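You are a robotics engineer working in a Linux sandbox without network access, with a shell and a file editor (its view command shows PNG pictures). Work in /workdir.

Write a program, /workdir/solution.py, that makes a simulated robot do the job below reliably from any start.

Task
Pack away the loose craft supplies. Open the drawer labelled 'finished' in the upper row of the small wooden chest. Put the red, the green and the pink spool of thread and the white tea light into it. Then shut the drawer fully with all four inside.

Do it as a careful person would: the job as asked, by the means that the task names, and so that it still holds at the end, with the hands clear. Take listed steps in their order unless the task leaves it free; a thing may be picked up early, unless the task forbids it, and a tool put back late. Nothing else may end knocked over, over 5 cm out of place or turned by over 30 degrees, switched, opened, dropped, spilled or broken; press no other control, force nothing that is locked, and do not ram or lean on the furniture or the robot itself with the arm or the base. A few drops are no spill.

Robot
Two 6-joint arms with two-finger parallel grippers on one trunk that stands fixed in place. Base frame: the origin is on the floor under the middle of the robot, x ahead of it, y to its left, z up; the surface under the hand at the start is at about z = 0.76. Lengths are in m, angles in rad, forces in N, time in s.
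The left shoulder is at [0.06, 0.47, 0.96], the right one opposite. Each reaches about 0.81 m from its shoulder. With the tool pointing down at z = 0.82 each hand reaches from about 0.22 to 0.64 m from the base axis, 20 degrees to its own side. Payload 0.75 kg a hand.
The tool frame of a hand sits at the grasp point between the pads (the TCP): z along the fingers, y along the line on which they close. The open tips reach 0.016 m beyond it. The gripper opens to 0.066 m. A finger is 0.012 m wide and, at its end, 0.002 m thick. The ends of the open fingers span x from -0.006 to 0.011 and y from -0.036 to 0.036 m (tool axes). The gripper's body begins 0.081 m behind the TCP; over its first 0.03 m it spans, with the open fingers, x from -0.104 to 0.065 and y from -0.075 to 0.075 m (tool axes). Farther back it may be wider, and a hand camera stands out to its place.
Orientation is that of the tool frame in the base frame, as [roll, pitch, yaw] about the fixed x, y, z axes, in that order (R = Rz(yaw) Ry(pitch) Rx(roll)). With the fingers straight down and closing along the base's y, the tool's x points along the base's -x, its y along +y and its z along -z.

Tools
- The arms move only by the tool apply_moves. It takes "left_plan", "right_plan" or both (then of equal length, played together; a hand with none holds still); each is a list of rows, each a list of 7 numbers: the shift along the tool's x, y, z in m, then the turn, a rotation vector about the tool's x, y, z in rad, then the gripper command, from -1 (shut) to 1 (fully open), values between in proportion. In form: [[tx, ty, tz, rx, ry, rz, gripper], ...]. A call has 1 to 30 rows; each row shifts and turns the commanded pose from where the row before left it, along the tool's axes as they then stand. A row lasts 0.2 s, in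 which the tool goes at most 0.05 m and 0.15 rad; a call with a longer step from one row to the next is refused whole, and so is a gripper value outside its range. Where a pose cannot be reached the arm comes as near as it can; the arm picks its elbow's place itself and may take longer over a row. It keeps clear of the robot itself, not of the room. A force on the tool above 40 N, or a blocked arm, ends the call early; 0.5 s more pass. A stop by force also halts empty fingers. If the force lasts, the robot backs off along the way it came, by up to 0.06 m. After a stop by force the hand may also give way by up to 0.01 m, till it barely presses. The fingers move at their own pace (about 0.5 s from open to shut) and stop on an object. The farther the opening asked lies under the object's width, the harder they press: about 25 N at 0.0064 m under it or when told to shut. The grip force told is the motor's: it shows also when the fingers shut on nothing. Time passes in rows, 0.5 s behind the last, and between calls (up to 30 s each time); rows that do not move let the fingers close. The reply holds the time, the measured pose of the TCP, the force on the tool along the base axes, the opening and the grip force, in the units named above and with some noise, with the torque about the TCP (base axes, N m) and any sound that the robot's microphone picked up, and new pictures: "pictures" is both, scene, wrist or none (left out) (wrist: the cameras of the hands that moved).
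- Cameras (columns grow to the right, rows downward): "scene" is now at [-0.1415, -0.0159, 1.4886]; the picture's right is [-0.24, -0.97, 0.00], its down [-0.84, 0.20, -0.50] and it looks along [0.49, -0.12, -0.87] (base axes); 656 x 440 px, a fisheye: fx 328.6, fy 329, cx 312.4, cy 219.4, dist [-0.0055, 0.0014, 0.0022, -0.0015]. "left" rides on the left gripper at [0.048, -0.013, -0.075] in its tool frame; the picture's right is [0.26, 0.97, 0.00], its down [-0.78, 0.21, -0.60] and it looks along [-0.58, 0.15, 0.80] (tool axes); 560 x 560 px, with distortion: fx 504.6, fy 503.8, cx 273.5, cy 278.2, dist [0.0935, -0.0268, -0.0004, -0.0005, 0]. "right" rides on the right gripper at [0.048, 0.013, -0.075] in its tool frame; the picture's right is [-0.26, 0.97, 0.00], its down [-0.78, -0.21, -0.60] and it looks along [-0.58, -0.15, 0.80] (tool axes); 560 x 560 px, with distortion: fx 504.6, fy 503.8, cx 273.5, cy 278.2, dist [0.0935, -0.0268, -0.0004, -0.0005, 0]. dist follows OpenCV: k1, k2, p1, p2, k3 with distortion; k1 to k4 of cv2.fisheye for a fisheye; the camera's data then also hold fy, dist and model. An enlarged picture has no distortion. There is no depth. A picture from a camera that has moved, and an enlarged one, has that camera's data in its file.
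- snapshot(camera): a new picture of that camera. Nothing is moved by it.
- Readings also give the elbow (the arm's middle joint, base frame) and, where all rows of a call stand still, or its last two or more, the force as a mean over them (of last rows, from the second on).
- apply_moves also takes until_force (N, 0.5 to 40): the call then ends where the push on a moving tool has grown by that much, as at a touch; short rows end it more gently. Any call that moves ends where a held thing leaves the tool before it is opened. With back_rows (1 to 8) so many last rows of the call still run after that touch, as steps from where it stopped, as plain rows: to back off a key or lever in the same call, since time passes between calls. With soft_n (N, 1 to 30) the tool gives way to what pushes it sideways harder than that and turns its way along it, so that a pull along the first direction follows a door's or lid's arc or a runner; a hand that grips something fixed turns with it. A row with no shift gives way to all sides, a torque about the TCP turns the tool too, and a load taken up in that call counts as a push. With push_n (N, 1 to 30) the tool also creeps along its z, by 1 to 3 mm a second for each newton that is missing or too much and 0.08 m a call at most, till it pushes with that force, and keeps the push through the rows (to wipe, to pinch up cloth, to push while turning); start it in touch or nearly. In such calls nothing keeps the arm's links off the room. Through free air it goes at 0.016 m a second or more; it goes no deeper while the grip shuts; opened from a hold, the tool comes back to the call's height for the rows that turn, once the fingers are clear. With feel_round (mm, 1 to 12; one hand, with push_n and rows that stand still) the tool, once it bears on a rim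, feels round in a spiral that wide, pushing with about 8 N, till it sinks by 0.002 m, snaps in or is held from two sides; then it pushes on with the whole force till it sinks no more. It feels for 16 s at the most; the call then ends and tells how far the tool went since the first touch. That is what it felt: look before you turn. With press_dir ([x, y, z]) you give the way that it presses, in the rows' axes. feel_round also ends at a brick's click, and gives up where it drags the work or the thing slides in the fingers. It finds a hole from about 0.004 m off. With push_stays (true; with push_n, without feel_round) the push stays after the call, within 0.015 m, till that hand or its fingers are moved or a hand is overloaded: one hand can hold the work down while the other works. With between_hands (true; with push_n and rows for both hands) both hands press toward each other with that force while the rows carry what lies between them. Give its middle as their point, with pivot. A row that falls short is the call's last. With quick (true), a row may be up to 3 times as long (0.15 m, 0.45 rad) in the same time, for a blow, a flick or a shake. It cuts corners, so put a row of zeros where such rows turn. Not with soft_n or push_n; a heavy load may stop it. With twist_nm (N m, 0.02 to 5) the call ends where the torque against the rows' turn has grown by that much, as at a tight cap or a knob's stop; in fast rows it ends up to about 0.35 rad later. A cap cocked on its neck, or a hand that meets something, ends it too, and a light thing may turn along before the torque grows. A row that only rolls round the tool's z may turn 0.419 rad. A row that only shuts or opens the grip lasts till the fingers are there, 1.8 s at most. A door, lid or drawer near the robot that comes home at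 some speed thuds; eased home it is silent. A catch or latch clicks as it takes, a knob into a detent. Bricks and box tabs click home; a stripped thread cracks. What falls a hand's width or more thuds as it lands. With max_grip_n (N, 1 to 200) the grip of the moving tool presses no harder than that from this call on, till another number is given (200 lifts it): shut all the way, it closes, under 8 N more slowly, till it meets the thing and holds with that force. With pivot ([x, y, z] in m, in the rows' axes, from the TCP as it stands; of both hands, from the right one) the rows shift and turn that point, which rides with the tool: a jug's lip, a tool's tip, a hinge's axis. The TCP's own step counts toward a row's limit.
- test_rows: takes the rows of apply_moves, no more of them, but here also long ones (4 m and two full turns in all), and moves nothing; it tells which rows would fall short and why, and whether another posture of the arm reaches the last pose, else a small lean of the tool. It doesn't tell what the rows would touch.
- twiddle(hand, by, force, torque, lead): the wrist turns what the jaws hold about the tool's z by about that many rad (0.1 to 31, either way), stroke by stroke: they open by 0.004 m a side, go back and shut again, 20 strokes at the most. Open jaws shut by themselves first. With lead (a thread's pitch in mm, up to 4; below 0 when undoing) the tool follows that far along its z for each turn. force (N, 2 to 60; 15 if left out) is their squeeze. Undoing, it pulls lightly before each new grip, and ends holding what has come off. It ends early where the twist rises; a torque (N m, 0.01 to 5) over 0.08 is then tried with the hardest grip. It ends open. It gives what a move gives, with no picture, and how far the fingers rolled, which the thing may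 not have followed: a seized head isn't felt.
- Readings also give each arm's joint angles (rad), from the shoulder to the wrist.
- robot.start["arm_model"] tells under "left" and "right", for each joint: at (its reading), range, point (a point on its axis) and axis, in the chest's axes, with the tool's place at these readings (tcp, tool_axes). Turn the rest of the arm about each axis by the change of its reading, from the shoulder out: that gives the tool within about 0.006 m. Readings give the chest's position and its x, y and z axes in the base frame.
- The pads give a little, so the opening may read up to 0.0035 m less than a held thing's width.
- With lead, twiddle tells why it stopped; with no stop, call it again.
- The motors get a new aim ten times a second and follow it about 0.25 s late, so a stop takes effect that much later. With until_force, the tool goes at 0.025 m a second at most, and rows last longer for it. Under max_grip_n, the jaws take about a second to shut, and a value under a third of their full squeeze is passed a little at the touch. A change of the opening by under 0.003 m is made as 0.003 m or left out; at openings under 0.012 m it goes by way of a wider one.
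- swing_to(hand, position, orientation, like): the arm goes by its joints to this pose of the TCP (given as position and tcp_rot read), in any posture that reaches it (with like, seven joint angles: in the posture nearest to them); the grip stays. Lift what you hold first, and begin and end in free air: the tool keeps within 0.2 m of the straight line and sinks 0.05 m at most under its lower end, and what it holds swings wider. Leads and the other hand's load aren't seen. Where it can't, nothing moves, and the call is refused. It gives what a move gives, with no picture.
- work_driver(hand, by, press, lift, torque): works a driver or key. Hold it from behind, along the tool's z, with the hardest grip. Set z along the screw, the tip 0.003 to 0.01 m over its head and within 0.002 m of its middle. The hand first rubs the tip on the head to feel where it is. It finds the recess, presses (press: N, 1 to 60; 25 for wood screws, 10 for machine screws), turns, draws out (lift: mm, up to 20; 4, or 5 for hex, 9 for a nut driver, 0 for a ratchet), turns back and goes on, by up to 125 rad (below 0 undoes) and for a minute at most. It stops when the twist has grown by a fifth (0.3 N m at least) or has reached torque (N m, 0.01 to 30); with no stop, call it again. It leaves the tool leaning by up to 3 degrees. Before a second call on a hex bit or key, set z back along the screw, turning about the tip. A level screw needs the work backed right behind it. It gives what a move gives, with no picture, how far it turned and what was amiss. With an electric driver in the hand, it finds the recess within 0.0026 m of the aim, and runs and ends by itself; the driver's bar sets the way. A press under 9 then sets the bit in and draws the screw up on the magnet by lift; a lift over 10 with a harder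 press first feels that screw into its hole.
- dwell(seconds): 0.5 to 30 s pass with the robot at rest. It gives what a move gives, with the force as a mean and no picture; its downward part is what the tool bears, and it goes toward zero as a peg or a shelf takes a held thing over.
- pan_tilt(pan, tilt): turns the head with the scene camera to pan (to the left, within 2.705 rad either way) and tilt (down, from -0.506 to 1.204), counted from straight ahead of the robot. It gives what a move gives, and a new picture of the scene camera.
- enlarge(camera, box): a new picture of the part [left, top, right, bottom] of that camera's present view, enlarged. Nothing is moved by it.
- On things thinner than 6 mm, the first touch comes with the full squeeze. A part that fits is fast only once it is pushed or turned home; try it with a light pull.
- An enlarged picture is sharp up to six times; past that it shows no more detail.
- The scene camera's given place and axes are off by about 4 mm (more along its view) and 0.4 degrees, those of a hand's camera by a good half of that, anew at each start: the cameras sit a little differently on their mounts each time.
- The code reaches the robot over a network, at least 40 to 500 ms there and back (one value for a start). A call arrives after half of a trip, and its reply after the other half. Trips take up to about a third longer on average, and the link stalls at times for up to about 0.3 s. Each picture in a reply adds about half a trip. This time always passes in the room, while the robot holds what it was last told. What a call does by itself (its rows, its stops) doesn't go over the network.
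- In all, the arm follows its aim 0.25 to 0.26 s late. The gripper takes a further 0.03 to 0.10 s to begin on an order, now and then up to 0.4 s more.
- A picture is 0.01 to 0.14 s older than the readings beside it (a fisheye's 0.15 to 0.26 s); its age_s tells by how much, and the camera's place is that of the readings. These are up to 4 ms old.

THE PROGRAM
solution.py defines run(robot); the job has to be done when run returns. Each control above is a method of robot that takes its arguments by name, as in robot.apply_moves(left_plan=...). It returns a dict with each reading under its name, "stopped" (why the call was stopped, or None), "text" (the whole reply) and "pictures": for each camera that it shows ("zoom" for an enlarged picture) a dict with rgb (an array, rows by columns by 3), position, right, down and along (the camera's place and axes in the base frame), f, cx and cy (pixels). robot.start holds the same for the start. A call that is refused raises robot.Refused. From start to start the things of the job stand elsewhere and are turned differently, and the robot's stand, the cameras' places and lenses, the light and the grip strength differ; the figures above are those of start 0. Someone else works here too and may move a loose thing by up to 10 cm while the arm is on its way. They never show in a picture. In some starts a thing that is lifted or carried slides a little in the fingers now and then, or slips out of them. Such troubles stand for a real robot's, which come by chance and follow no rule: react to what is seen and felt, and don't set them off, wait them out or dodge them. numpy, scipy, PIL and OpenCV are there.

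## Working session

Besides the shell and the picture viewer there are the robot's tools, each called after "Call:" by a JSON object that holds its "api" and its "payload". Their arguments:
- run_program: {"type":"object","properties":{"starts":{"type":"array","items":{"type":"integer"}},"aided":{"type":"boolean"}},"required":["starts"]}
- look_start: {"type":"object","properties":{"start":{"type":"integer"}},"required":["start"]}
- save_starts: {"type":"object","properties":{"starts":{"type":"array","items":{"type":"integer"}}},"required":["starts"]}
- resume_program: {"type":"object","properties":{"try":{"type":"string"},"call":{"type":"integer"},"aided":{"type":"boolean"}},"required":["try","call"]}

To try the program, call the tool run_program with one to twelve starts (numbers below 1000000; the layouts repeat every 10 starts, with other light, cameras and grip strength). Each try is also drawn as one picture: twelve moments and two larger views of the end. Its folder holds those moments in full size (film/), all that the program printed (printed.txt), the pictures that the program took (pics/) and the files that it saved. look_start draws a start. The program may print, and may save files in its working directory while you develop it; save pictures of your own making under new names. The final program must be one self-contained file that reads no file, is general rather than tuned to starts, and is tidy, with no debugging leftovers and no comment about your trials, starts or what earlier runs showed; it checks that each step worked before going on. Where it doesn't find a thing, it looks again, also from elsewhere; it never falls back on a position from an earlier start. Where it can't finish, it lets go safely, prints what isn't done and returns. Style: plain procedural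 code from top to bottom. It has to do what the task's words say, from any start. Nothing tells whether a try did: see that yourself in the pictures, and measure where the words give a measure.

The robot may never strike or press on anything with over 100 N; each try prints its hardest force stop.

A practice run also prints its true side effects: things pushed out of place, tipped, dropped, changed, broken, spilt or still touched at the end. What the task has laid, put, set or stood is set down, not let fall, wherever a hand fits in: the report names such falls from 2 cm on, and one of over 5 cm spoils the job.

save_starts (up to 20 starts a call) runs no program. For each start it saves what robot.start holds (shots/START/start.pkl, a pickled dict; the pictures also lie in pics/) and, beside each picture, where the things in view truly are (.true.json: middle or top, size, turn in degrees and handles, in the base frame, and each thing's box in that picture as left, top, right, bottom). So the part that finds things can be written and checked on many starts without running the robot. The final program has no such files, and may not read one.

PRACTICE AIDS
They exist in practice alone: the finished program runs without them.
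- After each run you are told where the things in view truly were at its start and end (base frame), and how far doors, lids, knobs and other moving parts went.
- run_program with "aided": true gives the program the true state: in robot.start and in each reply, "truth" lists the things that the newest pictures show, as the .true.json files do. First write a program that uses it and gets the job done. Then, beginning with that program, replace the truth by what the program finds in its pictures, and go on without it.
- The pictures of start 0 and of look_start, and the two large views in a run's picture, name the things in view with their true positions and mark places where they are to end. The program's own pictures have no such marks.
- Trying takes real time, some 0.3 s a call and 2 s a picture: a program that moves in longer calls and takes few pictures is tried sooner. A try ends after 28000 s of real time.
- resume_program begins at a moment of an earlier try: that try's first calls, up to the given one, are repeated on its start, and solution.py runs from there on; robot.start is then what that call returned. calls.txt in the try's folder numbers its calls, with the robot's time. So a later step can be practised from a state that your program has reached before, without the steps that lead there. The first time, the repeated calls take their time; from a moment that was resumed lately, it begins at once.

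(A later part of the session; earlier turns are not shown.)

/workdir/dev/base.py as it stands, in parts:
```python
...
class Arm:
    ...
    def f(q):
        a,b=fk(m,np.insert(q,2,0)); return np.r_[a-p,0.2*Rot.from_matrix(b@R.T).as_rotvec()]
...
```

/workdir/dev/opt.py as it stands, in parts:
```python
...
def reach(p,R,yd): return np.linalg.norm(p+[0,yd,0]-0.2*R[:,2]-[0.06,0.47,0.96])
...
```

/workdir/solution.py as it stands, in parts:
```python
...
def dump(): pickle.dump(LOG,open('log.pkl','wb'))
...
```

```bash
cd /workdir
mkdir -p src
cat > src/1_head.py <<'E'
"""Open the drawer labelled 'finished', put three spools and a tea light into it, and shut it.

The head camera finds the chest and the things. The hand cameras measure the arms' errors
against the chest's labels and knobs, aim each grasp and watch what is held. A pose is a
pair: the true position and the true orientation of a tool in the base frame.
"""
import itertools

import cv2
import numpy as np
from scipy.spatial.transform import Rotation

UP = np.array([0.0, 0.0, 1.0])
TABLE = 0.76
SIDE = {'left': 1, 'right': -1}

# The chest, in its own frame: the origin lies on the table under the middle of its front.
CELLS = np.array([[0.0, 0.128 * column, 0.096 * row] for row in (1, 0) for column in (-1, 0, 1)])
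LABEL = np.array([-0.0080, 0.0, 0.0740])
LABEL_HALF = np.array([0.0, 0.0301, 0.00915])
KNOB = np.array([-0.0237, 0.0, 0.0389])
DRAWER_FLOOR = 0.015
DRAWER_TRAVEL = 0.12

# The things: radius, height, and how far above their middle they are gripped.
TEA_LIGHT = 'white tea light'
THINGS = {'red spool': (0.014, 0.043, 0.012), 'green spool': (0.014, 0.043, 0.012),
          'pink spool': (0.014, 0.043, 0.012), TEA_LIGHT: (0.019, 0.0165, 0.007)}

# The hand: the point between the pads that takes a thing, and the wrist's longest reach.
PADS = np.array([0.002, 0.0, 0.008])
FULL_GAP = 0.066
REACH = 0.591

# All that is measured together lies in one vector with one covariance.
JOINT_ERRORS = {'left': slice(0, 6), 'right': slice(9, 15)}
ARM_SHIFT = {'left': slice(6, 9), 'right': slice(15, 18)}
HEAD_ERROR = slice(18, 24)
CHEST = slice(24, 28)
DRAWN_OUT = slice(28, 34)
LOOK_ERROR = slice(34, 40)
ARM_DOUBT = [0.012, 0.012, 0.012, 0.04, 0.035, 0.06, 0.005, 0.005, 0.005]
LOOK_DOUBT = [0.003] * 3 + [0.0005] * 3
DOUBT = np.array(ARM_DOUBT * 2 + [0.007] * 3 + [0.004, 0.004, 0.006] + [0.02, 0.02, 0.003, 0.03]
                 + [0.001] * 6 + LOOK_DOUBT)


# Geometry

def unit(v):
    return v / np.maximum(np.linalg.norm(v, axis=-1, keepdims=True), 1e-12)


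def turn(vector):
    return Rotation.from_rotvec(vector).as_matrix()


def turn_between(first, second):
    return Rotation.from_matrix(second @ first.T).as_rotvec()


def attitude(yaw, tilt, lean=0.0):
    """Fingers down, tilted outward along the heading yaw, the wrist leant to the left."""
    return turn([0, 0, yaw]) @ turn([0, -tilt, 0]) @ np.diag([-1.0, 1.0, -1.0]) @ turn([lean, 0, 0])


def blend(start, goal, shares):
    spin = turn_between(start[1], goal[1])
    return [(start[0] + share * (goal[0] - start[0]), turn(share * spin) @ start[1]) for share in shares]


def span(start, goal):
    """The length of a move, with a turn counted as the way that it takes the hand's body."""
    return max(np.linalg.norm(goal[0] - start[0]), 0.2 * np.linalg.norm(turn_between(start[1], goal[1])))


def chest_frame(state):
    return state[CHEST][:3], turn([0, 0, state[CHEST][3]])


def table_height(job):
    return job['state'][CHEST][2]


def drawn_out(job):
    return job['state'][DRAWN_OUT][job['drawer']]


def at_drawer(job, point):
    """A point given from the middle of the lower front edge of the drawer's cell."""
    origin, axes = chest_frame(job['state'])
    return origin + axes @ (CELLS[job['drawer']] + point)


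def facing_chest(job, yaw, tilt, lean=0.0):
    return attitude(job['state'][CHEST][3] + yaw, tilt, lean)


# The arms

def describe_arm(start, hand):
    model = start['arm_model'][hand]
    joints = [i for i, axis in enumerate(model['axis']) if any(axis)]
    lift = np.array(start['chest position'])
    return {'joints': joints, 'zero': np.array(model['at'])[joints],
            'axes': unit(np.array(model['axis'])[joints]), 'points': np.array(model['point'])[joints] + lift,
            'tcp': np.array(model['tcp']) + lift, 'tool': Rotation.from_matrix(np.array(model['tool_axes']).T).as_matrix(),
            'slack': np.zeros(6), 'grip': 1.0, 'mount': np.zeros(3), 'measured': False, 'load': None}


def take_readings(job, reply):
    for hand in SIDE:
        arm = job[hand]
        arm['angles'] = np.array(reply[hand + '_joint angles'])[arm['joints']]
        arm['gap'] = reply[hand + '_opening']


def chain(arm, angles):
    """The tool's position and orientation at these joint angles, and its Jacobian."""
    axes, points = np.empty((6, 3)), np.empty((6, 3))
    rotation, shift = np.eye(3), np.zeros(3)
    for i, step in enumerate(turn(arm['axes'] * (angles - arm['zero'])[:, None])):
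        axes[i], points[i] = rotation @ arm['axes'][i], rotation @ arm['points'][i] + shift
        rotation = rotation @ step
        shift = points[i] - rotation @ arm['points'][i]
    position = rotation @ arm['tcp'] + shift
    return position, rotation @ arm['tool'], np.hstack([np.cross(axes, position - points), 0.2 * axes]).T


def true_pose(job, hand, angles=None, state=None):
    state = job['state'] if state is None else state
    angles = job[hand]['angles'] if angles is None else angles
    position, rotation, _ = chain(job[hand], angles + state[JOINT_ERRORS[hand]])
    return position + state[ARM_SHIFT[hand]], rotation


def joint_angles(job, hand, pose, guess):
    """The readings at which the tool truly has this pose, or None."""
    errors, angles = job['state'][JOINT_ERRORS[hand]], guess.copy()
    for _ in range(25):
        position, rotation, jacobian = chain(job[hand], angles + errors)
        miss = np.r_[pose[0] - job['state'][ARM_SHIFT[hand]] - position, 0.2 * turn_between(rotation, pose[1])]
        if np.abs(miss).max() < 5e-5:
            return angles
        step = np.linalg.solve(jacobian.T @ jacobian + 1e-6 * np.eye(6), jacobian.T @ miss)
        angles += step / max(1.0, np.abs(step).max() / 0.4)
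    return None


def wrist_offset(job, hand, pose):
    return pose[0] - 0.2 * pose[1][:, 2] - job[hand]['points'][1]


def comfortable(job, hand, pose):
    """Whether the arm takes this pose with a bent elbow and a bent wrist."""
    wrist = wrist_offset(job, hand, pose)
    if not 0.2 < np.linalg.norm(wrist) < REACH + 0.01:
        return False
    bend = np.arccos(np.linalg.norm(wrist) / 0.606)
    rise = np.arctan2(wrist[2], np.hypot(wrist[0], wrist[1]))
    heading = np.arctan2(wrist[1], wrist[0])
    forearm = np.r_[np.cos(rise - bend) * np.array([np.cos(heading), np.sin(heading)]), np.sin(rise - bend)]
    under = np.cross([-np.sin(heading), np.cos(heading), 0], forearm)
    flex, sideways = pose[1][:, 2] @ under, pose[1][:, 2] @ np.cross(forearm, under)
    return flex > -0.3 * abs(sideways) and np.hypot(flex, sideways) > 0.24 and pose[1][:, 2] @ forearm > -0.56


def in_reach(job, hand, pose):
    """Whether the pose is within reach, with the arm's measured errors allowed for."""
    if not comfortable(job, hand, pose):
        return False
    wrist = wrist_offset(job, hand, pose) - job['state'][ARM_SHIFT[hand]]
    bend = 2 * np.arccos(min(np.linalg.norm(wrist) / 0.606, 1.0)) - job['state'][JOINT_ERRORS[hand]][2]
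    return 0.606 * np.cos(bend / 2) < REACH


def aim(arm, angles, slack):
    """The command that holds the joints at these angles; slack is their place in the friction band."""
    position, rotation, _ = chain(arm, angles)
    lever = np.sum((position - 0.2 * rotation[:, 2] - arm['points'][1])[:2] ** 2)
    band = np.array([0.002, 0.009 + 0.042 * lever, 0.007, 0.003, 0.005, 0.003])
    sag = np.array([0.0, 0.008 - 0.077 * lever, 0.0, 0.0, 0.0, 0.0])
    return chain(arm, angles + sag + band * slack)[:2]


def send(job, hand, rows, **options):
    reply = job['robot'].apply_moves(**{hand + '_plan': [[float(x) for x in row] for row in rows]}, **options)
    take_readings(job, reply)
    return reply


def move(job, hand, goal, step=0.024):
    """Go straight to the pose, leading each joint by its friction. False if the move was cut short."""
    arm, start = job[hand], true_pose(job, hand)
    count = int(np.clip(np.ceil(1.3 * span(start, goal) / step), 1, 27))
    even = np.arange(1, count + 1) / count
    angles, slack = arm['angles'], arm['slack']
    command, rows = aim(arm, angles, slack), []
    for pose in blend(start, goal, even - 0.1 * np.sin(2 * np.pi * even) / np.pi):
        following = joint_angles(job, hand, pose, angles)
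        if following is None:
            note('no angles', pose[0])  #dev
            break
        angles, slack = following, np.clip(slack + (following - angles) / 0.0015, -1, 1)
        target = aim(arm, angles, slack)
        parts = int(np.ceil(span(command, target) / 0.028 + 1e-6))
        for part in blend(command, target, np.arange(1, parts + 1) / parts):
            rows.append([*command[1].T @ (part[0] - command[0]), *command[1].T @ turn_between(command[1], part[1]), arm['grip']])
            command = part
    arm['slack'] = slack
    for first in range(0, len(rows), 30):
        reply = send(job, hand, rows[first:first + 30])
        if reply['stopped']:
            note('stopped', reply['stopped'], reply[hand + '_ft_force'])  #dev
            arm['slack'] = np.zeros(6)
            return False
    note_move(job, hand, goal, reply if rows else None)  #dev
    return following is not None


def miss(job, hand, goal):
    return span(true_pose(job, hand), goal)


def settle(job, hand, goal, within=0.0015, step=0.01):
    """Move to the pose and correct by the readings. Tells how far off the hand stays."""
    for _ in range(4):
        move(job, hand, goal, step)
        position, rotation = true_pose(job, hand)
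        off = max(np.linalg.norm(goal[0] - position), 0.08 * np.linalg.norm(turn_between(rotation, goal[1])))
        if off < within:
            break
    return off


def set_gap(job, hand, gap):
    job[hand]['grip'] = float(np.clip(2 * gap / FULL_GAP - 1, -1, 1))
    send(job, hand, [[0] * 6 + [job[hand]['grip']]] * 2)


def squeeze(job, hand, force):
    job[hand]['grip'] = -1.0
    send(job, hand, [[0] * 6 + [-1.0]] * 3, max_grip_n=force)
    return job[hand]['gap']
E
cat > src/2_vision.py <<'E'


# Pictures

def make_view(picture):
    """A picture's camera, and its colours measured from those of the wood."""
    rgb = cv2.GaussianBlur(picture['rgb'].astype(np.float32), (0, 0), 1.0) + 4
    red, green, blue = np.moveaxis(np.log(rgb), 2, 0)
    warm, cool = red - green, blue - green
    wood = (cool < -0.2) & (cool > -0.7) & (warm > -0.05) & (warm < 0.5) & (rgb[..., 1] > 70) & (rgb[..., 0] < 250)
    if wood.sum() < 2000:
        wood = rgb[..., 1] >= np.median(rgb[..., 1])
    warm, cool = warm - np.median(warm[wood]), cool - np.median(cool[wood])
    return {'eye': np.array(picture['position']), 'axes': np.column_stack([picture[k] for k in ('right', 'down', 'along')]),
            'focus': np.array([picture['f'], picture.get('fy', picture['f'])]), 'centre': np.array([picture['cx'], picture['cy']]),
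            'lens': picture.get('dist', [0.0] * 4), 'fisheye': picture.get('model') == 'fisheye', 'hand': None,
            'rgb': picture['rgb'],  #dev
            'paleness': cool, 'redness': warm + 0.45 * cool, 'blue': blue.copy(), 'light': green - np.median(green[wood]),
            'hidden': np.zeros(green.shape, np.float32)}


def project(view, points):
    local = (points - view['eye']) @ view['axes']
    flat = local[..., :2] / np.maximum(local[..., 2:], 0.01)
    square, lens = np.sum(flat * flat, -1, keepdims=True), view['lens']
    if view['fisheye']:
        radius = np.sqrt(square) + 1e-12
        angle = np.arctan(radius)
        scale = angle / radius * (1 + sum(k * angle ** (2 * i + 2) for i, k in enumerate(lens)))
    else:
        square = np.minimum(square, 1.5)
        scale = 1 + lens[0] * square + lens[1] * square ** 2
    return flat * scale * view['focus'] + view['centre']


def sample(image, pixels, outside=0.0):
    flat = pixels.reshape(-1, pixels.shape[-2], 2).astype(np.float32)
    parts = [cv2.remap(image, flat[i:i + 30000], None, cv2.INTER_LINEAR, borderValue=outside) for i in range(0, len(flat), 30000)]
    return np.concatenate(parts).reshape(pixels.shape[:-1])


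def cover(image, pixels):
    cv2.fillConvexPoly(image, cv2.convexHull(np.clip(pixels, -5000, 5000).astype(np.int32)), 1.0)


def corrected(job, view, state=None):
    """The view with its camera where it truly is."""
    state = job['state'] if state is None else state
    if view['hand'] is None:
        error = state[HEAD_ERROR]
        return dict(view, eye=view['eye'] + view['axes'] @ error[3:], axes=view['axes'] @ turn(error[:3]))
    position, rotation = true_pose(job, view['hand'], view['angles'], state)
    position, rotation = position + state[LOOK_ERROR][3:], turn(state[LOOK_ERROR][:3]) @ rotation
    return dict(view, eye=position + rotation @ view['eye'], axes=rotation @ view['axes'])


def finger_tip(gap, depth):
    """The corners of a finger's outline, from its tip back by depth, in the tool frame."""
    near, far = np.array([0.0089, gap / 2, 0.016]), np.array([-0.0015, gap / 2, 0.016])
    return np.array([near + depth * np.array([0.135, 0.65, -1]), near, far, far + depth * np.array([-0.355, 0.097, -1])])


def hand_view(job, hand):
    """A new picture of the hand's camera, placed in the tool frame, with the fingers masked."""
    arm = job[hand]
    reply = send(job, hand, [[0] * 6 + [arm['grip']]], pictures='wrist')
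    view = make_view(reply['pictures'][hand])
    rotation = Rotation.from_euler('xyz', reply[hand + '_tcp_rot']).as_matrix()
    view.update(hand=hand, angles=arm['angles'], axes=rotation.T @ view['axes'],
                eye=rotation.T @ (view['eye'] - reply[hand + '_position']) + arm['mount'])
    if arm['measured']:
        mask_fingers(view, arm['gap'])
    return view


def mask_fingers(view, gap):
    corners = np.vstack([finger_tip(gap, 0.06), [[0.022, gap / 2 + 0.006, -0.044]]])
    for side in (1, -1):
        cover(view['hidden'], project(view, corners * [1, side, 1]))
    view['hidden'] = cv2.dilate(view['hidden'], np.ones((7, 7)))


def aim_head(job, pan, tilt):
    job['head'] = make_view(job['robot'].pan_tilt(pan=pan, tilt=tilt)['pictures']['scene'])


def head_view(job, point, half):
    """An enlarged picture of the head camera, half pixels to each side of the point."""
    size = np.array(job['head']['light'].shape[::-1])
    middle = np.clip(project(job['head'], np.array(point)), half, size - half)
    box = [int(x) for x in np.r_[middle - half, middle + half]]
    return make_view(job['robot'].enlarge(camera='scene', box=box)['pictures']['zoom'])


# Outlines

def outward(loops):
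    along = unit(np.roll(loops, -1, -2) - np.roll(loops, 1, -2))
    normals = np.stack([along[..., 1], -along[..., 0]], -1)
    return normals * np.sign(np.sum(normals * (loops - loops.mean(-2, keepdims=True)), (-2, -1), keepdims=True))


def polygon(corners, counts):
    """Points along a closed polygon, and which of them lie clear of its corners."""
    sides = [np.linspace(a, b, n, endpoint=False) for a, b, n in zip(corners, np.roll(corners, -1, 0), counts)]
    return np.vstack(sides), np.concatenate([np.arange(n) > 0 for n in counts]).astype(float)


def contrast(view, feature, inner, outer, signs, most):
    """How far the feature falls from the inner to the outer pixels, summed over an outline."""
    free = sample(view['hidden'], inner, 1.0) + sample(view['hidden'], outer, 1.0) < 0.01
    return np.sum(np.clip((sample(feature, inner) - sample(feature, outer)) * signs, -most, most) * free, -1)


def fit_outline(view, feature, outline, signs, mean, covariance, ranges, least, start=None):
    """Fit the values that outline() turns into loops of pixels to the feature's edges.

    signs is 1 where the feature is higher inside, -1 where it is lower and 0 for unused points.
    Gives the values, their covariance, the number of points on an edge and their share of those in view.
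    """
    root, signs = np.linalg.cholesky(covariance), signs.ravel()
    x = np.zeros(len(mean)) if start is None else np.linalg.solve(root, start - mean)
    for width in ranges:
        loops = outline(mean + root @ x)
        pixels, normals = loops.reshape(-1, 2), outward(loops).reshape(-1, 2)
        steps = np.arange(-width - 1.5, width + 1.6, 0.5)
        lines = pixels[:, None] + normals[:, None] * steps[:, None]
        profiles, blocked = sample(feature, lines) * signs[:, None], sample(view['hidden'], lines, 1.0) > 0.01
        falls = (profiles[:, :-6] - profiles[:, 6:]) * ~(blocked[:, :-6] | blocked[:, 6:])
        steps = steps[3:-3]
        best = np.argmax(falls * (1 - 0.4 * (steps / width) ** 2), 1)
        peaks = falls[np.arange(len(pixels)), best]
        weights = np.maximum(falls - 0.6 * peaks[:, None], 0) * (np.abs(steps - steps[best, None]) < 2.6)
        offsets = weights @ steps / np.maximum(weights.sum(1), 1e-9)
        seen = (signs != 0) & ~blocked[:, len(steps) // 2:len(steps) // 2 + 7].any(1)
        found = seen & (peaks > least)
        slopes = np.stack([np.sum((outline(mean + root @ (x + 0.01 * e)).reshape(-1, 2) - pixels) * normals, 1) / 0.01
                           for e in np.eye(len(x))], 1)
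        change = np.zeros(len(x))
        for scale in (width, width / 2, width / 4, width / 4):
            weights = found / (1 + ((offsets - slopes @ change) / max(scale, 1.0)) ** 2) ** 2 / 2
            information = slopes.T @ (slopes * weights[:, None]) + np.eye(len(x))
            change = np.linalg.solve(information, slopes.T @ (weights * offsets) - x)
        x = x + change
    hits = int(np.sum(found & (np.abs(offsets - slopes @ change) < 0.5 * width)))
    note_fit(view, outline(mean + root @ x), pixels + normals * offsets[:, None], found, np.abs(offsets - slopes @ change) < 0.5 * width)  #dev
    return mean + root @ x, root @ np.linalg.inv(information) @ root.T, hits, hits / max(seen.sum(), 1)


def measure_mount(job, view):
    """Find where the hand's camera truly sits, from the outline of the open fingers."""
    arm = job[view['hand']]
    loop, signs = polygon(finger_tip(arm['gap'], 0.02), (10, 8, 10, 4))
    loops, signs = np.array([loop, loop * [1, -1, 1]]), np.tile(-signs * (np.arange(32) < 28), 2)
    shift, _, _, share = fit_outline(view, view['light'], lambda x: project(view, loops - x), signs,
                                     np.zeros(3), np.eye(3) * 0.003 ** 2, (30, 15, 8, 4), 0.15)
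    note('mount', np.round(shift * 1000, 1), share)  #dev
    if share > 0.6:
        arm['mount'], arm['measured'], view['eye'] = shift, True, view['eye'] + shift
        mask_fingers(view, arm['gap'])


# The chest

def front_outlines(state, eye):
    """The outlines of the six labels and the six knobs as seen from the eye, and their signs."""
    origin, axes = chest_frame(state)
    fronts = CELLS - np.outer(state[DRAWN_OUT], [1, 0, 0])
    label, label_signs = polygon(LABEL_HALF * [[0, -1, -1], [0, 1, -1], [0, 1, 1], [0, -1, 1]], (11, 5, 11, 5))
    sight = unit(fronts + KNOB - (eye - origin) @ axes)
    across = unit(np.cross(sight, UP))
    angles = np.linspace(0, 2 * np.pi, 32, endpoint=False)[:, None]
    normals = across[:, None] * np.cos(angles) + np.cross(sight, across)[:, None] * np.sin(angles)
    knobs = KNOB + 0.0045 * normals + 0.0052 * unit(normals * [0, 1, 1]) + 0.0006 * np.tanh(normals * [8, 0, 0])
    loops = np.concatenate([fronts[:, None] + LABEL + label, fronts[:, None] + knobs])
    return origin + loops @ axes.T, np.vstack([np.tile(label_signs, (6, 1)), -1.0 * (normals[..., 0] < 0.25)])


def front_pixels(job, view, state):
    view = corrected(job, view, state)
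    return project(view, front_outlines(state, view['eye'])[0])


def front_signs(job, view, state):
    """The signs of the front's outlines, without the points that the open drawer hides."""
    view = corrected(job, view, state)
    points, signs = front_outlines(state, view['eye'])
    if job['drawer'] is not None and state[DRAWN_OUT][job['drawer']] > 0.01:
        shade = np.zeros_like(view['hidden'])
        corners = itertools.product((0, -0.009 - state[DRAWN_OUT][job['drawer']]), (-0.061, 0.061), (0.007, 0.097))
        cover(shade, project(view, np.array([at_drawer(job, corner) for corner in corners])))
        others = np.arange(12) % 6 != job['drawer']
        signs[others] *= sample(shade, project(view, points))[others] < 0.5
    return signs


def front_contrast(view, loops, signs):
    normals = outward(loops)
    size = np.sum((loops - loops.mean(-2, keepdims=True)) * normals, -1).min(-1)[..., None, None]
    inner, outer = [(loops + share * size * normals)[..., ::2, :] for share in (-0.4, 0.5)]
    return inner.reshape(*loops.shape[:-3], -1, 2), outer.reshape(*loops.shape[:-3], -1, 2), signs[:, ::2].ravel()


def fit_front(job, view, guess, least_hits=60):
    """Measure the chest's front in this view, from a guess of the state, and learn from it."""
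    def outline(state):
        return front_pixels(job, view, state)

    known = job['state'], job['covariance']
    state = fit_outline(view, view['paleness'], outline, front_signs(job, view, guess), *known, (16, 10, 6), 0.05, guess)[0]
    state, covariance, hits, share = fit_outline(view, view['blue'], outline, front_signs(job, view, state), *known, (5, 3, 3), 0.06, state)
    note('front', view['hand'], hits, round(share, 2), 'look', np.round(state[LOOK_ERROR] / LOOK_DOUBT, 1), 'out', np.round(state[DRAWN_OUT] * 1000, 1))  #dev
    if hits < least_hits or share < 0.7:
        return False
    state[LOOK_ERROR], covariance[LOOK_ERROR], covariance[:, LOOK_ERROR] = 0, 0, 0
    covariance[LOOK_ERROR, LOOK_ERROR] = np.diag(np.square(LOOK_DOUBT))
    job['state'], job['covariance'] = state, (covariance + covariance.T) / 2
    return True


def measure_front(job, view):
    """Search a hand camera's view for the chest's front, shifted and rolled, then fit it."""
    hand, state = view['hand'], job['state']
    doubt = np.sqrt(np.diag(job['covariance'])[JOINT_ERRORS[hand]][5])
    grid = np.arange(-20, 21) * (4.0 if doubt > 0.03 else 2.0)
    shifts = np.stack(np.meshgrid(grid, grid), -1).reshape(-1, 1, 2)
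    signs, best = front_signs(job, view, state), (-np.inf,)
    for roll in np.arange(-6, 7) * 0.03 if doubt > 0.03 else [0.0]:
        guess = state.copy()
        guess[JOINT_ERRORS[hand]][5] += roll
        loops = front_pixels(job, view, guess)
        inner, outer, used = front_contrast(view, loops, signs)
        scores = contrast(view, view['paleness'], inner + shifts, outer + shifts, used, 0.2)
        if scores.max() > best[0]:
            best = scores.max(), guess, loops + shifts[np.argmax(scores)]
    _, guess, wanted = best
    visible = (sample(view['hidden'], wanted, 1.0) < 0.01) & (signs != 0)
    if visible.sum() < 40:
        return False
    root, pixels = np.linalg.cholesky(job['covariance']), front_pixels(job, view, guess)[visible]
    slopes = np.stack([(front_pixels(job, view, guess + 0.01 * e)[visible] - pixels).ravel() / 0.01 for e in root.T], 1)
    change = np.linalg.solve(slopes.T @ slopes + 400 * np.eye(len(root)), slopes.T @ (wanted[visible] - pixels).ravel())
    return fit_front(job, view, guess + root @ change)


def find_chest(job):
    """Search the table for the six labels and knobs, looking in several directions if need be."""
    for pan in (0.05, 0.45, -0.35):
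        aim_head(job, pan, 0.85)
        middle = job['head']['eye'][:2] + 0.6 * np.array([np.cos(pan), np.sin(pan)])
        view = head_view(job, [*middle, TABLE + 0.05], 170)
        state, best = job['state'].copy(), (-np.inf,)
        for yaw, x in itertools.product(np.arange(-3, 4) * 0.07, np.arange(0.42, 0.68, 0.006)):
            state[CHEST] = x, middle[1], TABLE, yaw
            points, signs = front_outlines(state, view['eye'])
            slides = np.arange(-0.36, 0.36, 0.006)
            loops = project(view, points[None, :, ::2] + np.outer(slides, [0, 1, 0])[:, None, None])
            scores = contrast(view, view['paleness'], *front_contrast(view, loops, signs[:, ::2]), 0.2)
            if scores.max() > best[0]:
                best = scores.max(), (x, middle[1] + slides[np.argmax(scores)], TABLE, yaw)
        job['state'][CHEST] = best[1]
        note('chest search', best)  #dev
        if fit_front(job, head_view(job, job['state'][CHEST][:3] + 0.09 * UP, 75), job['state'], 160):
            return
    raise RuntimeError('the chest of drawers was not found')


def read_labels(job):
    """Choose the drawer of the upper row whose label reads 'finished'."""
    word = np.array([[letter == '#' for letter in line] for line in WORD], np.float32)
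    word = cv2.GaussianBlur(word, (0, 0), 0.8)
    y, z = np.meshgrid(np.arange(0.028, -0.028, -0.0006), np.arange(0.0084, -0.0085, -0.0006))
    origin, axes = chest_frame(job['state'])
    likeness = []
    for cell in CELLS[:3]:
        view = corrected(job, head_view(job, origin + axes @ (cell + LABEL), 55))
        label = origin + (cell + LABEL + np.stack([0 * y, y, z], -1)) @ axes.T
        ink = -sample(view['light'], project(view, label))
        note_ink(ink)  #dev
        likeness.append(cv2.matchTemplate(ink, word, cv2.TM_CCOEFF_NORMED).max())
    note('labels', np.round(likeness, 2))  #dev
    if max(likeness) < 0.55:
        raise RuntimeError("no drawer of the upper row reads 'finished'")
    job['drawer'] = int(np.argmax(likeness))


# The things

def thing_outline(name, middle, axis, eye):
    """The outline of a tea light's wax or of a spool's visible thread, and its signs."""
    if name == TEA_LIGHT:
        shape, signs = np.c_[np.linspace(0, 2 * np.pi, 44, endpoint=False), np.full(44, 0.0083), np.full(44, 0.0183)], np.ones(44)
    else:
        parts = [((-1.2, -0.0175, 0.0125), (1.2, -0.0175, 0.0125), 12), ((1.47, -0.016, 0.0125), (1.47, 0.005, 0.0125), 10),
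                 ((0.95, 0.0175, 0.014), (-0.95, 0.0175, 0.014), 12), ((-1.47, 0.005, 0.0125), (-1.47, -0.016, 0.0125), 10)]
        shape = np.vstack([np.linspace(a, b, n) for a, b, n in parts])
        signs = np.concatenate([np.r_[0, np.ones(n - 2), 0] for _, _, n in parts])
    sight = eye - middle
    axis = axis * np.where(np.sum(axis * sight, -1, keepdims=True) < 0, -1, 1)
    across = unit(np.cross(axis, sight))[..., None, :]
    axis, (angle, along, radius) = axis[..., None, :], shape.T[..., None]
    return middle[..., None, :] + along * axis + radius * (np.cos(angle) * np.cross(across, axis) + np.sin(angle) * across), signs


def likeness_to(view, name):
    """For each pixel, from 0 to 1, how much its colour is the thing's."""
    def rise(values, low, high):
        return np.clip((values - low) / (high - low), 0, 1)

    redness, paleness = view['redness'], view['paleness']
    pinkish = rise(paleness - 0.2 * redness, -0.02, 0.12) * rise(view['light'], -1.6, -1.2)
    if name == TEA_LIGHT:
        return rise(paleness, 0.04, 0.3) * rise(-np.abs(redness), -0.3, -0.15) * rise(view['light'], -0.5, -0.1)
    if name == 'green spool':
        return rise(-redness, 0.1, 0.6)
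    if name == 'pink spool':
        return rise(redness, 0.08, 0.4) * pinkish
    return rise(redness, 0.2, 0.8) * (1 - pinkish)


def fit_thing(view, name, likeness, middle, axis, doubt, width):
    """Fit a thing's middle and axis; doubt gives their spreads, 3 for each."""
    def outline(x):
        return project(view, thing_outline(name, x[:3], turn(x[3:]) @ axis, view['eye'])[0])

    signs = thing_outline(name, middle, axis, view['eye'])[1]
    ranges = [max(share * width, 3.0) for share in (1, 0.6, 0.35, 0.25)]
    x, _, hits, share = fit_outline(view, likeness, outline, signs, np.r_[middle, 0, 0, 0], np.diag(np.square(doubt)), ranges, 0.12)
    return {'middle': x[:3], 'axis': turn(x[3:]) @ axis, 'hits': hits, 'share': share}


def best_match(view, name, likeness, middles, axes, doubts):
    """Try the thing at all these places, and fit the likeliest few. None if none of them fits well."""
    points, signs = thing_outline(name, middles, axes, view['eye'])
    loops = project(view, points[:, signs > 0][:, ::2])
    centres = loops.mean(1, keepdims=True)
    scores = contrast(view, likeness, centres + 0.75 * (loops - centres), centres + 1.3 * (loops - centres), 1.0, 0.7)
    fits = []
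    for _ in range(4):
        i = np.argmax(scores)
        if scores[i] < 3:
            break
        width = 0.005 * view['focus'][0] / np.linalg.norm(middles[i] - view['eye'])
        fits.append(fit_thing(view, name, likeness, middles[i], axes[i], doubts[i], width))
        scores[(np.linalg.norm(middles - middles[i], axis=1) < 0.015) & (np.abs(axes @ axes[i]) > 0.8)] = 0
    note('match', name, [(np.round(f['middle'], 4).tolist(), round(f['axis'][2], 2), f['hits'], round(f['share'], 2)) for f in fits])  #dev
    fits = [fit for fit in fits if fit['share'] > 0.7 and fit['hits'] >= 16]
    return max(fits, key=lambda fit: fit['hits'] * fit['share']) if fits else None


def find_thing(job, view, name, around, within, floor):
    """Look for a thing that stands or lies on a surface of this height, near a point."""
    view, (radius, height, _) = corrected(job, view), THINGS[name]
    likeness = likeness_to(view, name)
    grid = np.arange(-within, within, 0.003)
    places = np.stack([*np.meshgrid(around[0] + grid, around[1] + grid), np.full((len(grid),) * 2, floor)], -1).reshape(-1, 3)
    ways = [(UP, height / 2, [0.004, 0.004, 0.002, 0.01, 0.01, 0.01])]
    if name != TEA_LIGHT:
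        ways += [(turn([0, 0, yaw])[:, 0], radius, [0.004, 0.004, 0.002, 0.01, 0.01, 0.3]) for yaw in np.arange(8) * np.pi / 8]
    likely = cv2.blur(likeness, (9, 9))
    tries = [(middle, axis, doubt) for axis, lift, doubt in ways
             for middle in (places + lift * UP)[sample(likely, project(view, places + lift * UP)[:, None])[:, 0] > 0.25]]
    return best_match(view, name, likeness, *map(np.array, zip(*tries))) if tries else None
E
```

```text
(no output)
```

```bash
cd /workdir; python3 - <<'E'
s=open('src/2_vision.py').read()
s=s.replace("""    likely = cv2.blur(likeness, (9, 9))
""","""    size = int(0.016 * view['focus'][0] / max(np.linalg.norm(around - view['eye']), 0.1))
    likely = cv2.dilate(cv2.blur(likeness, (size // 3 + 1,) * 2), np.ones((size, size)))
""").replace("[:, 0] > 0.25]]","[:, 0] > 0.45]]")
open('src/2_vision.py','w').write(s)
s=open('src/1_head.py').read()
s=s.replace("forearm > -0.56","forearm > -0.58")
open('src/1_head.py','w').write(s)
E
cat > src/3_plan.py <<'E'


# Room for the hand

def frame_points(first, second):
    """Points along the edges of a block between two sections, each (x from, x to, y from, y to, z)."""
    ends = [np.array([(x0, y0, z), (x1, y0, z), (x1, y1, z), (x0, y1, z)]) for x0, x1, y0, y1, z in (first, second)]
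    edges = [*zip(*ends), *zip(ends[0], np.roll(ends[0], 1, 0))]
    return np.vstack([np.linspace(a, b, int(np.linalg.norm(b - a) / 0.008) + 2) for a, b in edges])


def hand_points(hand, gap):
    """Points on the fingers, the rail, the cameras' mounts and the wrist, in the tool frame."""
    def section(depth):
        return -0.002 - 0.37 * depth, 0.009 + 0.27 * depth, gap / 2, gap / 2 + 0.002 + 0.41 * depth, 0.016 - depth

    depths = (0.0, 0.02, 0.035, 0.05, 0.065, 0.07)
    finger = [frame_points(section(a), section(b)) for a, b in zip(depths, depths[1:])]
    finger.append(frame_points(section(0.07), (-0.02, 0.02, gap / 2, gap / 2 + 0.026, -0.075)))
    blocks = [(-0.022, 0.022, -0.075, 0.075, -0.075, -0.105), (0.038, 0.062, -0.023, -0.003, -0.071, -0.094),
              (-0.115, -0.063, -0.022, 0.022, -0.092, -0.135), (-0.035, 0.035, -0.035, 0.035, -0.13, -0.235)]
    body = [frame_points((*block[:4], block[4]), (*block[:4], block[5])) for block in blocks]
    return np.vstack(finger + [part * [1, -1, 1] for part in finger] + body) * [1, SIDE[hand], 1]


def thing_points(name, middle, axis):
    radius, height, _ = THINGS[name]
    across = unit(np.cross(axis, [0.3, 0.9, 0.1]))
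    ring = turn(np.outer(np.arange(12) * np.pi / 6, axis)) @ across * radius
    return np.vstack([middle + ring + share * height * axis for share in (-0.5, 0, 0.5)])


def obstacles(job, without=None, out=None):
    """The table, the chest and the loose things as boxes (from and to in x, y, z) in the chest's frame."""
    origin, axes = chest_frame(job['state'])
    outs = job['state'][DRAWN_OUT].copy()
    outs[job['drawer']] = outs[job['drawer']] if out is None else out
    _, y, z = CELLS[job['drawer']]
    boxes = [(-1, 1, -2, 2, -0.1, -0.006), (0, 0.17, -0.196, y - 0.06, 0, 0.2), (0, 0.17, y + 0.06, 0.196, 0, 0.2),
             (0, 0.17, -0.196, 0.196, 0.192, 0.2), (0, 0.17, -0.196, 0.196, 0, z + 0.006)]
    front = -outs[job['drawer']]
    boxes += [(front, 0.01, y + 0.052, y + 0.057, z + 0.01, z + 0.067), (front, 0.01, y - 0.057, y - 0.052, z + 0.01, z + 0.067),
              (front, 0.01, y - 0.057, y + 0.057, z + 0.006, z + 0.007)]
    for (_, y, z), front in zip(CELLS, -outs):
        boxes += [(front - 0.008, front, y - 0.058, y + 0.058, z + 0.012, z + 0.094),
                  (front - 0.03, front, y - 0.01, y + 0.01, z + 0.029, z + 0.049)]
    for name, thing in job['things'].items():
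        if name != without:
            points = (thing_points(name, thing['middle'], thing['axis']) - origin) @ axes
            boxes.append(np.c_[points.min(0), points.max(0)].ravel())
    return np.array(boxes, np.float32)


def room(job, points, poses, boxes):
    """For each pose, the least distance from these points of the tool frame to the boxes."""
    origin, axes = chest_frame(job['state'])
    placed = np.array([(position - origin + points @ rotation.T) @ axes for position, rotation in poses], np.float32)
    least, low, high = np.full(len(poses), 0.05), placed.min((0, 1)), placed.max((0, 1))
    for box in boxes:
        if np.all(box[0::2] < high + 0.03) and np.all(box[1::2] > low - 0.03):
            beyond = np.maximum(box[0::2] - placed, placed - box[1::2])
            distance = np.sqrt(np.sum(np.maximum(beyond, 0) ** 2, -1)) + np.minimum(beyond.max(-1), 0)
            least = np.minimum(least, distance.min(1))
    return least


def route(job, hand, goal):
    """Poses that lead to the goal in straight moves with room all round, or None."""
    arm, start, boxes = job[hand], true_pose(job, hand), obstacles(job)
    points = hand_points(hand, arm['gap'])
    if arm['load']:
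        points = np.vstack([points, thing_points(arm['load']['name'], arm['load']['middle'], arm['load']['axis'])])
    tight = room(job, points, [start, goal], boxes)

    def clear(first, second):
        poses = blend(first, second, np.linspace(0, 1, int(span(first, second) / 0.012) + 2))
        if not all(comfortable(job, hand, pose) for pose in poses[1:]):
            return False
        wanted = [min(0.02, tight[0] + 0.2 * span(start, pose), tight[1] + 0.2 * span(goal, pose)) - 0.003 for pose in poses]
        return np.all(room(job, points, poses, boxes) > wanted)

    if clear(start, goal):
        return [goal]
    chance, stops = np.random.default_rng(0), []
    for position, rotation in blend(start, goal, chance.uniform(0, 1, 400)):
        stop = position + chance.normal([-0.03, 0, 0.02], 0.06), turn(chance.normal(0, 0.2, 3)) @ rotation
        if stop[0][0] > 0.24 and in_reach(job, hand, stop):
            stops.append(stop)
    stops.sort(key=lambda stop: span(start, stop) + span(stop, goal))
    firsts, lasts = [], []
    for stop in itertools.compress(stops, room(job, points, stops, boxes) > 0.025 if stops else []):
        from_start, to_goal = clear(start, stop), clear(stop, goal)
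        if from_start and to_goal:
            return [stop, goal]
        firsts += [stop] * from_start
        lasts += [stop] * to_goal
        if min(len(firsts), len(lasts)) > 12:
            break
    pairs = sorted(itertools.product(firsts, lasts), key=lambda p: span(start, p[0]) + span(*p) + span(p[1], goal))
    return next(([*pair, goal] for pair in pairs[:150] if clear(*pair)), None)


def backed(pose, way):
    """The pose drawn back by this way in the tool's frame."""
    return pose[0] - pose[1] @ way, pose[1]


def approach(hand, pose):
    """A far and a near pose before a grasp, from which the hand's camera sees the place."""
    return backed(pose, [-0.022, 0.005 * SIDE[hand], 0.095]), backed(pose, [-0.007, 0.0, 0.04])


def plan_on_table(job, hand, name, point, tilts, offset=PADS, out=None, yaws=None):
    """The pose with most room that has offset (tool frame) at the point. The first tilt is the one wanted."""
    bearing = np.arctan2(*(point - job[hand]['points'][1])[1::-1])
    choices, costs = [], []
    for tilt, yaw in itertools.product(tilts, bearing + np.arange(-6, 7) * 0.2 if yaws is None else yaws):
        rotation = attitude(yaw, tilt)
        pose = point - rotation @ offset, rotation
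        if all(in_reach(job, hand, step) for step in (pose, *approach(hand, pose))):
            choices.append(pose)
            costs.append(0.03 * abs(tilt - tilts[0]) + 0.003 * abs(yaw - bearing)
                         + 0.1 * max(np.linalg.norm(wrist_offset(job, hand, pose)) - 0.56, 0))
    if not choices:
        return None
    steps = [step for pose in choices for step in (pose, *approach(hand, pose))]
    rooms = room(job, hand_points(hand, open_gap(name)), steps, obstacles(job, name, out)).reshape(-1, 3).min(1)
    best = np.argmax(np.minimum(rooms, 0.015) - costs - (rooms < 0.006))
    return choices[best] if rooms[best] >= 0.006 else None


def open_gap(name):
    return 2 * THINGS[name][0] + 0.024


def plan_in_drawer(job, hand, load, point, after=None, upright=0.02, out=None):
    """The pose with most room that has the load's middle at this point of the drawer, and that room."""
    side, middle = SIDE[hand], at_drawer(job, point)
    poses, costs = [], []
    for yaw, tilt, lean in itertools.product((0.1, 0.0, -0.12, -0.25, -0.4), np.arange(0.05, 0.66, 0.04), np.arange(0, 0.42, 0.05)):
        rotation = facing_chest(job, side * yaw, tilt, side * lean)
        pose = middle - rotation @ load['middle'], rotation
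        if in_reach(job, hand, pose):
            askew = lean if load['axis'] is None else np.arccos(min(abs(UP @ rotation @ load['axis']), 1.0))
            change = abs(yaw) if after is None else np.linalg.norm(turn_between(after[1], rotation))
            poses.append(pose)
            costs.append(upright * askew + 0.012 * change + 0.05 * max(np.linalg.norm(wrist_offset(job, hand, pose)) - 0.57, 0))
    if not poses:
        raise RuntimeError('the drawer is out of reach')
    rooms = room(job, hand_points(hand, 2 * THINGS[load['name']][0] + 0.005), poses, obstacles(job, out=out))
    best = np.argmax(np.minimum(rooms, 0.012) - costs)
    return poses[best], rooms[best]


def tilt_of(pose):
    return np.arctan2(-pose[1][2, 0], -pose[1][2, 2])
E
cat > dev/devlib.py <<'E'

# ---- dev only
import pickle as _pk, time as _tm, os as _os
np.set_printoptions(precision=4, suppress=True, linewidth=200)
_LOG=[]; _NOTES=[]; _FITS=[]; _STATE={'job':None,'calls':0,'t':0}
def note(*a): _NOTES.append(f"[{_STATE['calls']:3d} t={_STATE['t']:.0f}] "+' '.join(str(x) for x in a))
def note_move(job,hand,goal,reply):
    p,R=true_pose(job,hand)
    note('   move',hand[0],np.round(goal[0],3),'err',np.round((p-goal[0])*1000,1),'rot',round(np.degrees(np.linalg.norm(turn_between(R,goal[1]))),1),'F',round(float(np.linalg.norm(reply[hand+'_ft_force']))) if reply else None,'gap',job[hand]['gap'],'q5',job[hand]['angles'][4])
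def note_fit(view,loops,pts,found,hit): _FITS.append((_STATE['calls'],view['rgb'],view['hidden'],loops,pts,found,hit))
_INK=[]
def note_ink(ink): _INK.append(ink)
class _Rec:
    def __init__(s,robot): s.r=robot; s.start=robot.start; s.Refused=robot.Refused; _LOG.append(('start',{},robot.start))
    def __getattr__(s,name):
        def call(**kw):
            o=getattr(s.r,name)(**kw); _LOG.append((name,kw,o)); _STATE['calls']+=1; _STATE['t']=o.get('time',_STATE['t']); return o
        return call
_run=run
def run(robot):
    t=_tm.process_time()
    try: _run(_Rec(robot))
    finally:
        note('cpu',round(_tm.process_time()-t,1))
        if not _os.environ.get('REPLAY'):
            _pk.dump(_LOG,open('log.pkl','wb')); open('notes.txt','w').write('\n'.join(_NOTES)+'\n')
E
cat > dev/build.py <<'E'
import sys,glob,re
src=''.join(open(f).read() for f in sorted(glob.glob('/workdir/src/[0-9]*.py')))
if len(sys.argv)>1 and sys.argv[1]=='final':
    src=''.join(l for l in src.splitlines(True) if not l.rstrip().endswith('#dev'))
else:
    if len(sys.argv)>1: src+=open(sys.argv[1]).read()
    src+=open('/workdir/dev/devlib.py').read()
open('/workdir/solution.py','w').write(src); compile(src,'solution.py','exec'); print(len(src.splitlines()),'lines')
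E
cat > dev/load.py <<'E'
# exec this for offline work: program + dev helpers
import glob,os,pickle,sys,time
os.environ['REPLAY']='1'
exec(compile(''.join(open(f).read() for f in sorted(glob.glob('/workdir/src/[0-9]*.py')))+open('/workdir/dev/devlib.py').read(),'prog','exec'))
def draw_fit(f,size=None):
    n,rgb,hid,loops,pts,found,hit=f; im=rgb[...,::-1].copy(); im[hid>0]=im[hid>0]*0.7+[50,0,0]
    for q in loops.reshape(-1,2): cv2.circle(im,tuple(np.int32(np.clip(q,-1e4,1e4)*16)),12,(255,128,0),-1,cv2.LINE_AA,4)
    for q,g,h in zip(pts,found,hit):
        if g: cv2.circle(im,tuple(np.int32(q*16)),20,(0,255,0) if h else (0,0,255),-1,cv2.LINE_AA,4)
    cv2.putText(im,str(n),(5,25),0,0.8,(0,255,255),2)
    return cv2.resize(im,(size,size),interpolation=cv2.INTER_AREA) if size else im
def sheet(ims,cols,out='view/a.png'):
    ims=list(ims); ims+=[np.zeros_like(ims[0])]*(-len(ims)%cols); cv2.imwrite(out,np.vstack([np.hstack(ims[i:i+cols]) for i in range(0,len(ims),cols)]))
class Done(Exception): pass
class Replay:
    Refused=ValueError
    def __init__(s,d): s.L=pickle.load(open(d+'/log.pkl','rb')); s.start=s.L[0][2]; s.i=0
    def __getattr__(s,name):
        def call(**kw):
            s.i+=1
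            if s.i>=len(s.L) or s.L[s.i][0]!=name or ('pictures' in kw)!=('pictures' in s.L[s.i][1]): raise Done(f'diverged at {s.i}')
            return s.L[s.i][2]
        return call
def replay(d):
    _NOTES.clear(); _FITS.clear(); _LOG.clear(); _STATE['calls']=0; r=Replay(d)
    try: run(r)
    except Done as e: print(e)
    return r
E
cat > src/9_run.py <<'E'


def prepare(robot):
    job = {'robot': robot, 'state': np.zeros(len(DOUBT)), 'covariance': np.diag(DOUBT ** 2), 'drawer': None, 'things': {}, 'stowed': []}
    job['state'][DRAWN_OUT] = 0.0005
    for hand in SIDE:
        job[hand] = describe_arm(robot.start, hand)
    take_readings(job, robot.start)
    return job


def run(robot):
    pass
E
cat > /tmp/t.py <<'E'
exec(open('dev/load.py').read())
class R0: start=pickle.load(open('shots/0/start.pkl','rb'))
job=prepare(R0); job['drawer']=0
for yd in(0.006,0.056,0.106):
    job['state'][CHEST]=0.554,yd+0.128,0.76,0; job['state'][DRAWN_OUT][0]=0.119
    for name,xe,xr,y in(('red spool',-0.05,-0.016,0.005),('red spool',-0.05,-0.021,-0.003),(TEA_LIGHT,-0.063,-0.063,0)):
        t0=time.time(); r,h,g=THINGS[name]; z=DRAWER_FLOOR+h/2
        p,c=plan_in_drawer(job,'left',dict(name=name,middle=PADS,axis=None),[xr,y,z+g]); tilt=tilt_of(p)
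        Rg=attitude(0,tilt); load=dict(name=name,middle=PADS-g*Rg.T@UP,axis=Rg.T@UP)
        over=0.077+h/2; P=[]; prev=None; out=[]
        for pt,up in(([xr,y,z],0.02),([xe,y,z+0.004],0.01),([xe,y,(z+over)/2],0.003),([xe,y,over],0.003),([xe-0.02,0.11,over+0.003],0.003)):
            prev,c=plan_in_drawer(job,'left',load,pt,prev,up); P.append(prev); z_=prev[1][:,2]
            yaw=np.arctan2(-prev[1][1,0],-prev[1][0,0])
            out.append(f"{c*1000:.1f}(y{np.degrees(yaw):.0f} t{np.degrees(tilt_of(prev)):.0f} l{np.degrees(np.arcsin(prev[1][2,1])):.0f})")
        pts=hand_points('left',2*r+0.005)
        seg=[room(job,pts,blend(P[a],P[b],np.linspace(0,1,9)),obstacles(job)).min() for a,b in((0,1),(1,2),(2,3),(3,4),(0,2))]
        print(yd,name[:3],round(np.degrees(tilt)),*out,np.round(np.array(seg)*1000,1),f'{time.time()-t0:.1f}s',len(pts))
E
python3 /tmp/t.py
```

```text
0.006 red 30 4.8(y-0 t30 l-5) 9.1(y-0 t24 l-5) 22.3(y-0 t26 l-8) 40.7(y-0 t26 l-8) 50.0(y-0 t26 l-8) [-0.4  9.1 22.3 40.7  4.3] 2.1s 666
0.006 red 26 6.8(y-0 t26 l-10) 11.7(y-0 t21 l-8) 29.0(y-0 t24 l-8) 41.2(y-0 t26 l-10) 50.0(y-0 t26 l-10) [ 3.  11.7 29.  31.   6.8] 2.0s 666
0.006 whi 26 2.8(y-0 t26 l0) 2.8(y-0 t26 l0) 11.6(y-0 t26 l-3) 29.4(y-0 t28 l-5) 27.4(y-0 t28 l-5) [ 2.8  2.8 11.6 13.6  2.8] 3.2s 666
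0.056 red 26 12.0(y-0 t26 l0) 12.3(y-0 t21 l0) 26.7(y-0 t21 l0) 42.4(y-0 t21 l0) 49.2(y-0 t21 l0) [ 5.  12.3 26.7 42.4 11.6] 2.8s 666
0.056 red 23 11.9(y-0 t23 l0) 12.6(y-0 t21 l0) 28.5(y-0 t21 l0) 43.1(y-0 t23 l0) 47.7(y-0 t23 l0) [ 6.  12.6 28.5 43.1 11. ] 2.3s 666
0.056 whi 10 5.6(y-0 t10 l0) 9.3(y-0 t10 l0) 18.2(y-0 t12 l-3) 32.1(y-0 t14 l-3) 30.6(y-0 t14 l-3) [ 5.6  9.3 18.2 15.4  5.6] 3.2s 666
0.106 red 23 12.1(y-0 t23 l0) 12.6(y-0 t21 l0) 26.8(y-0 t21 l0) 42.9(y-0 t21 l0) 48.9(y-0 t21 l0) [ 6.8 12.6 26.8 42.9 12.1] 3.1s 666
0.106 red 19 13.1(y-0 t19 l0) 14.8(y-0 t19 l0) 28.7(y-0 t19 l0) 43.6(y-0 t19 l0) 49.4(y-0 t19 l0) [11.8 14.8 28.7 43.6 13.1] 2.8s 666
0.106 whi 3 9.0(y-0 t3 l0) 10.6(y-0 t3 l0) 21.1(y-0 t3 l0) 33.0(y-0 t5 l0) 32.3(y-0 t5 l0) [ 9.  10.6 21.1 17.4  9. ] 3.8s 666
```

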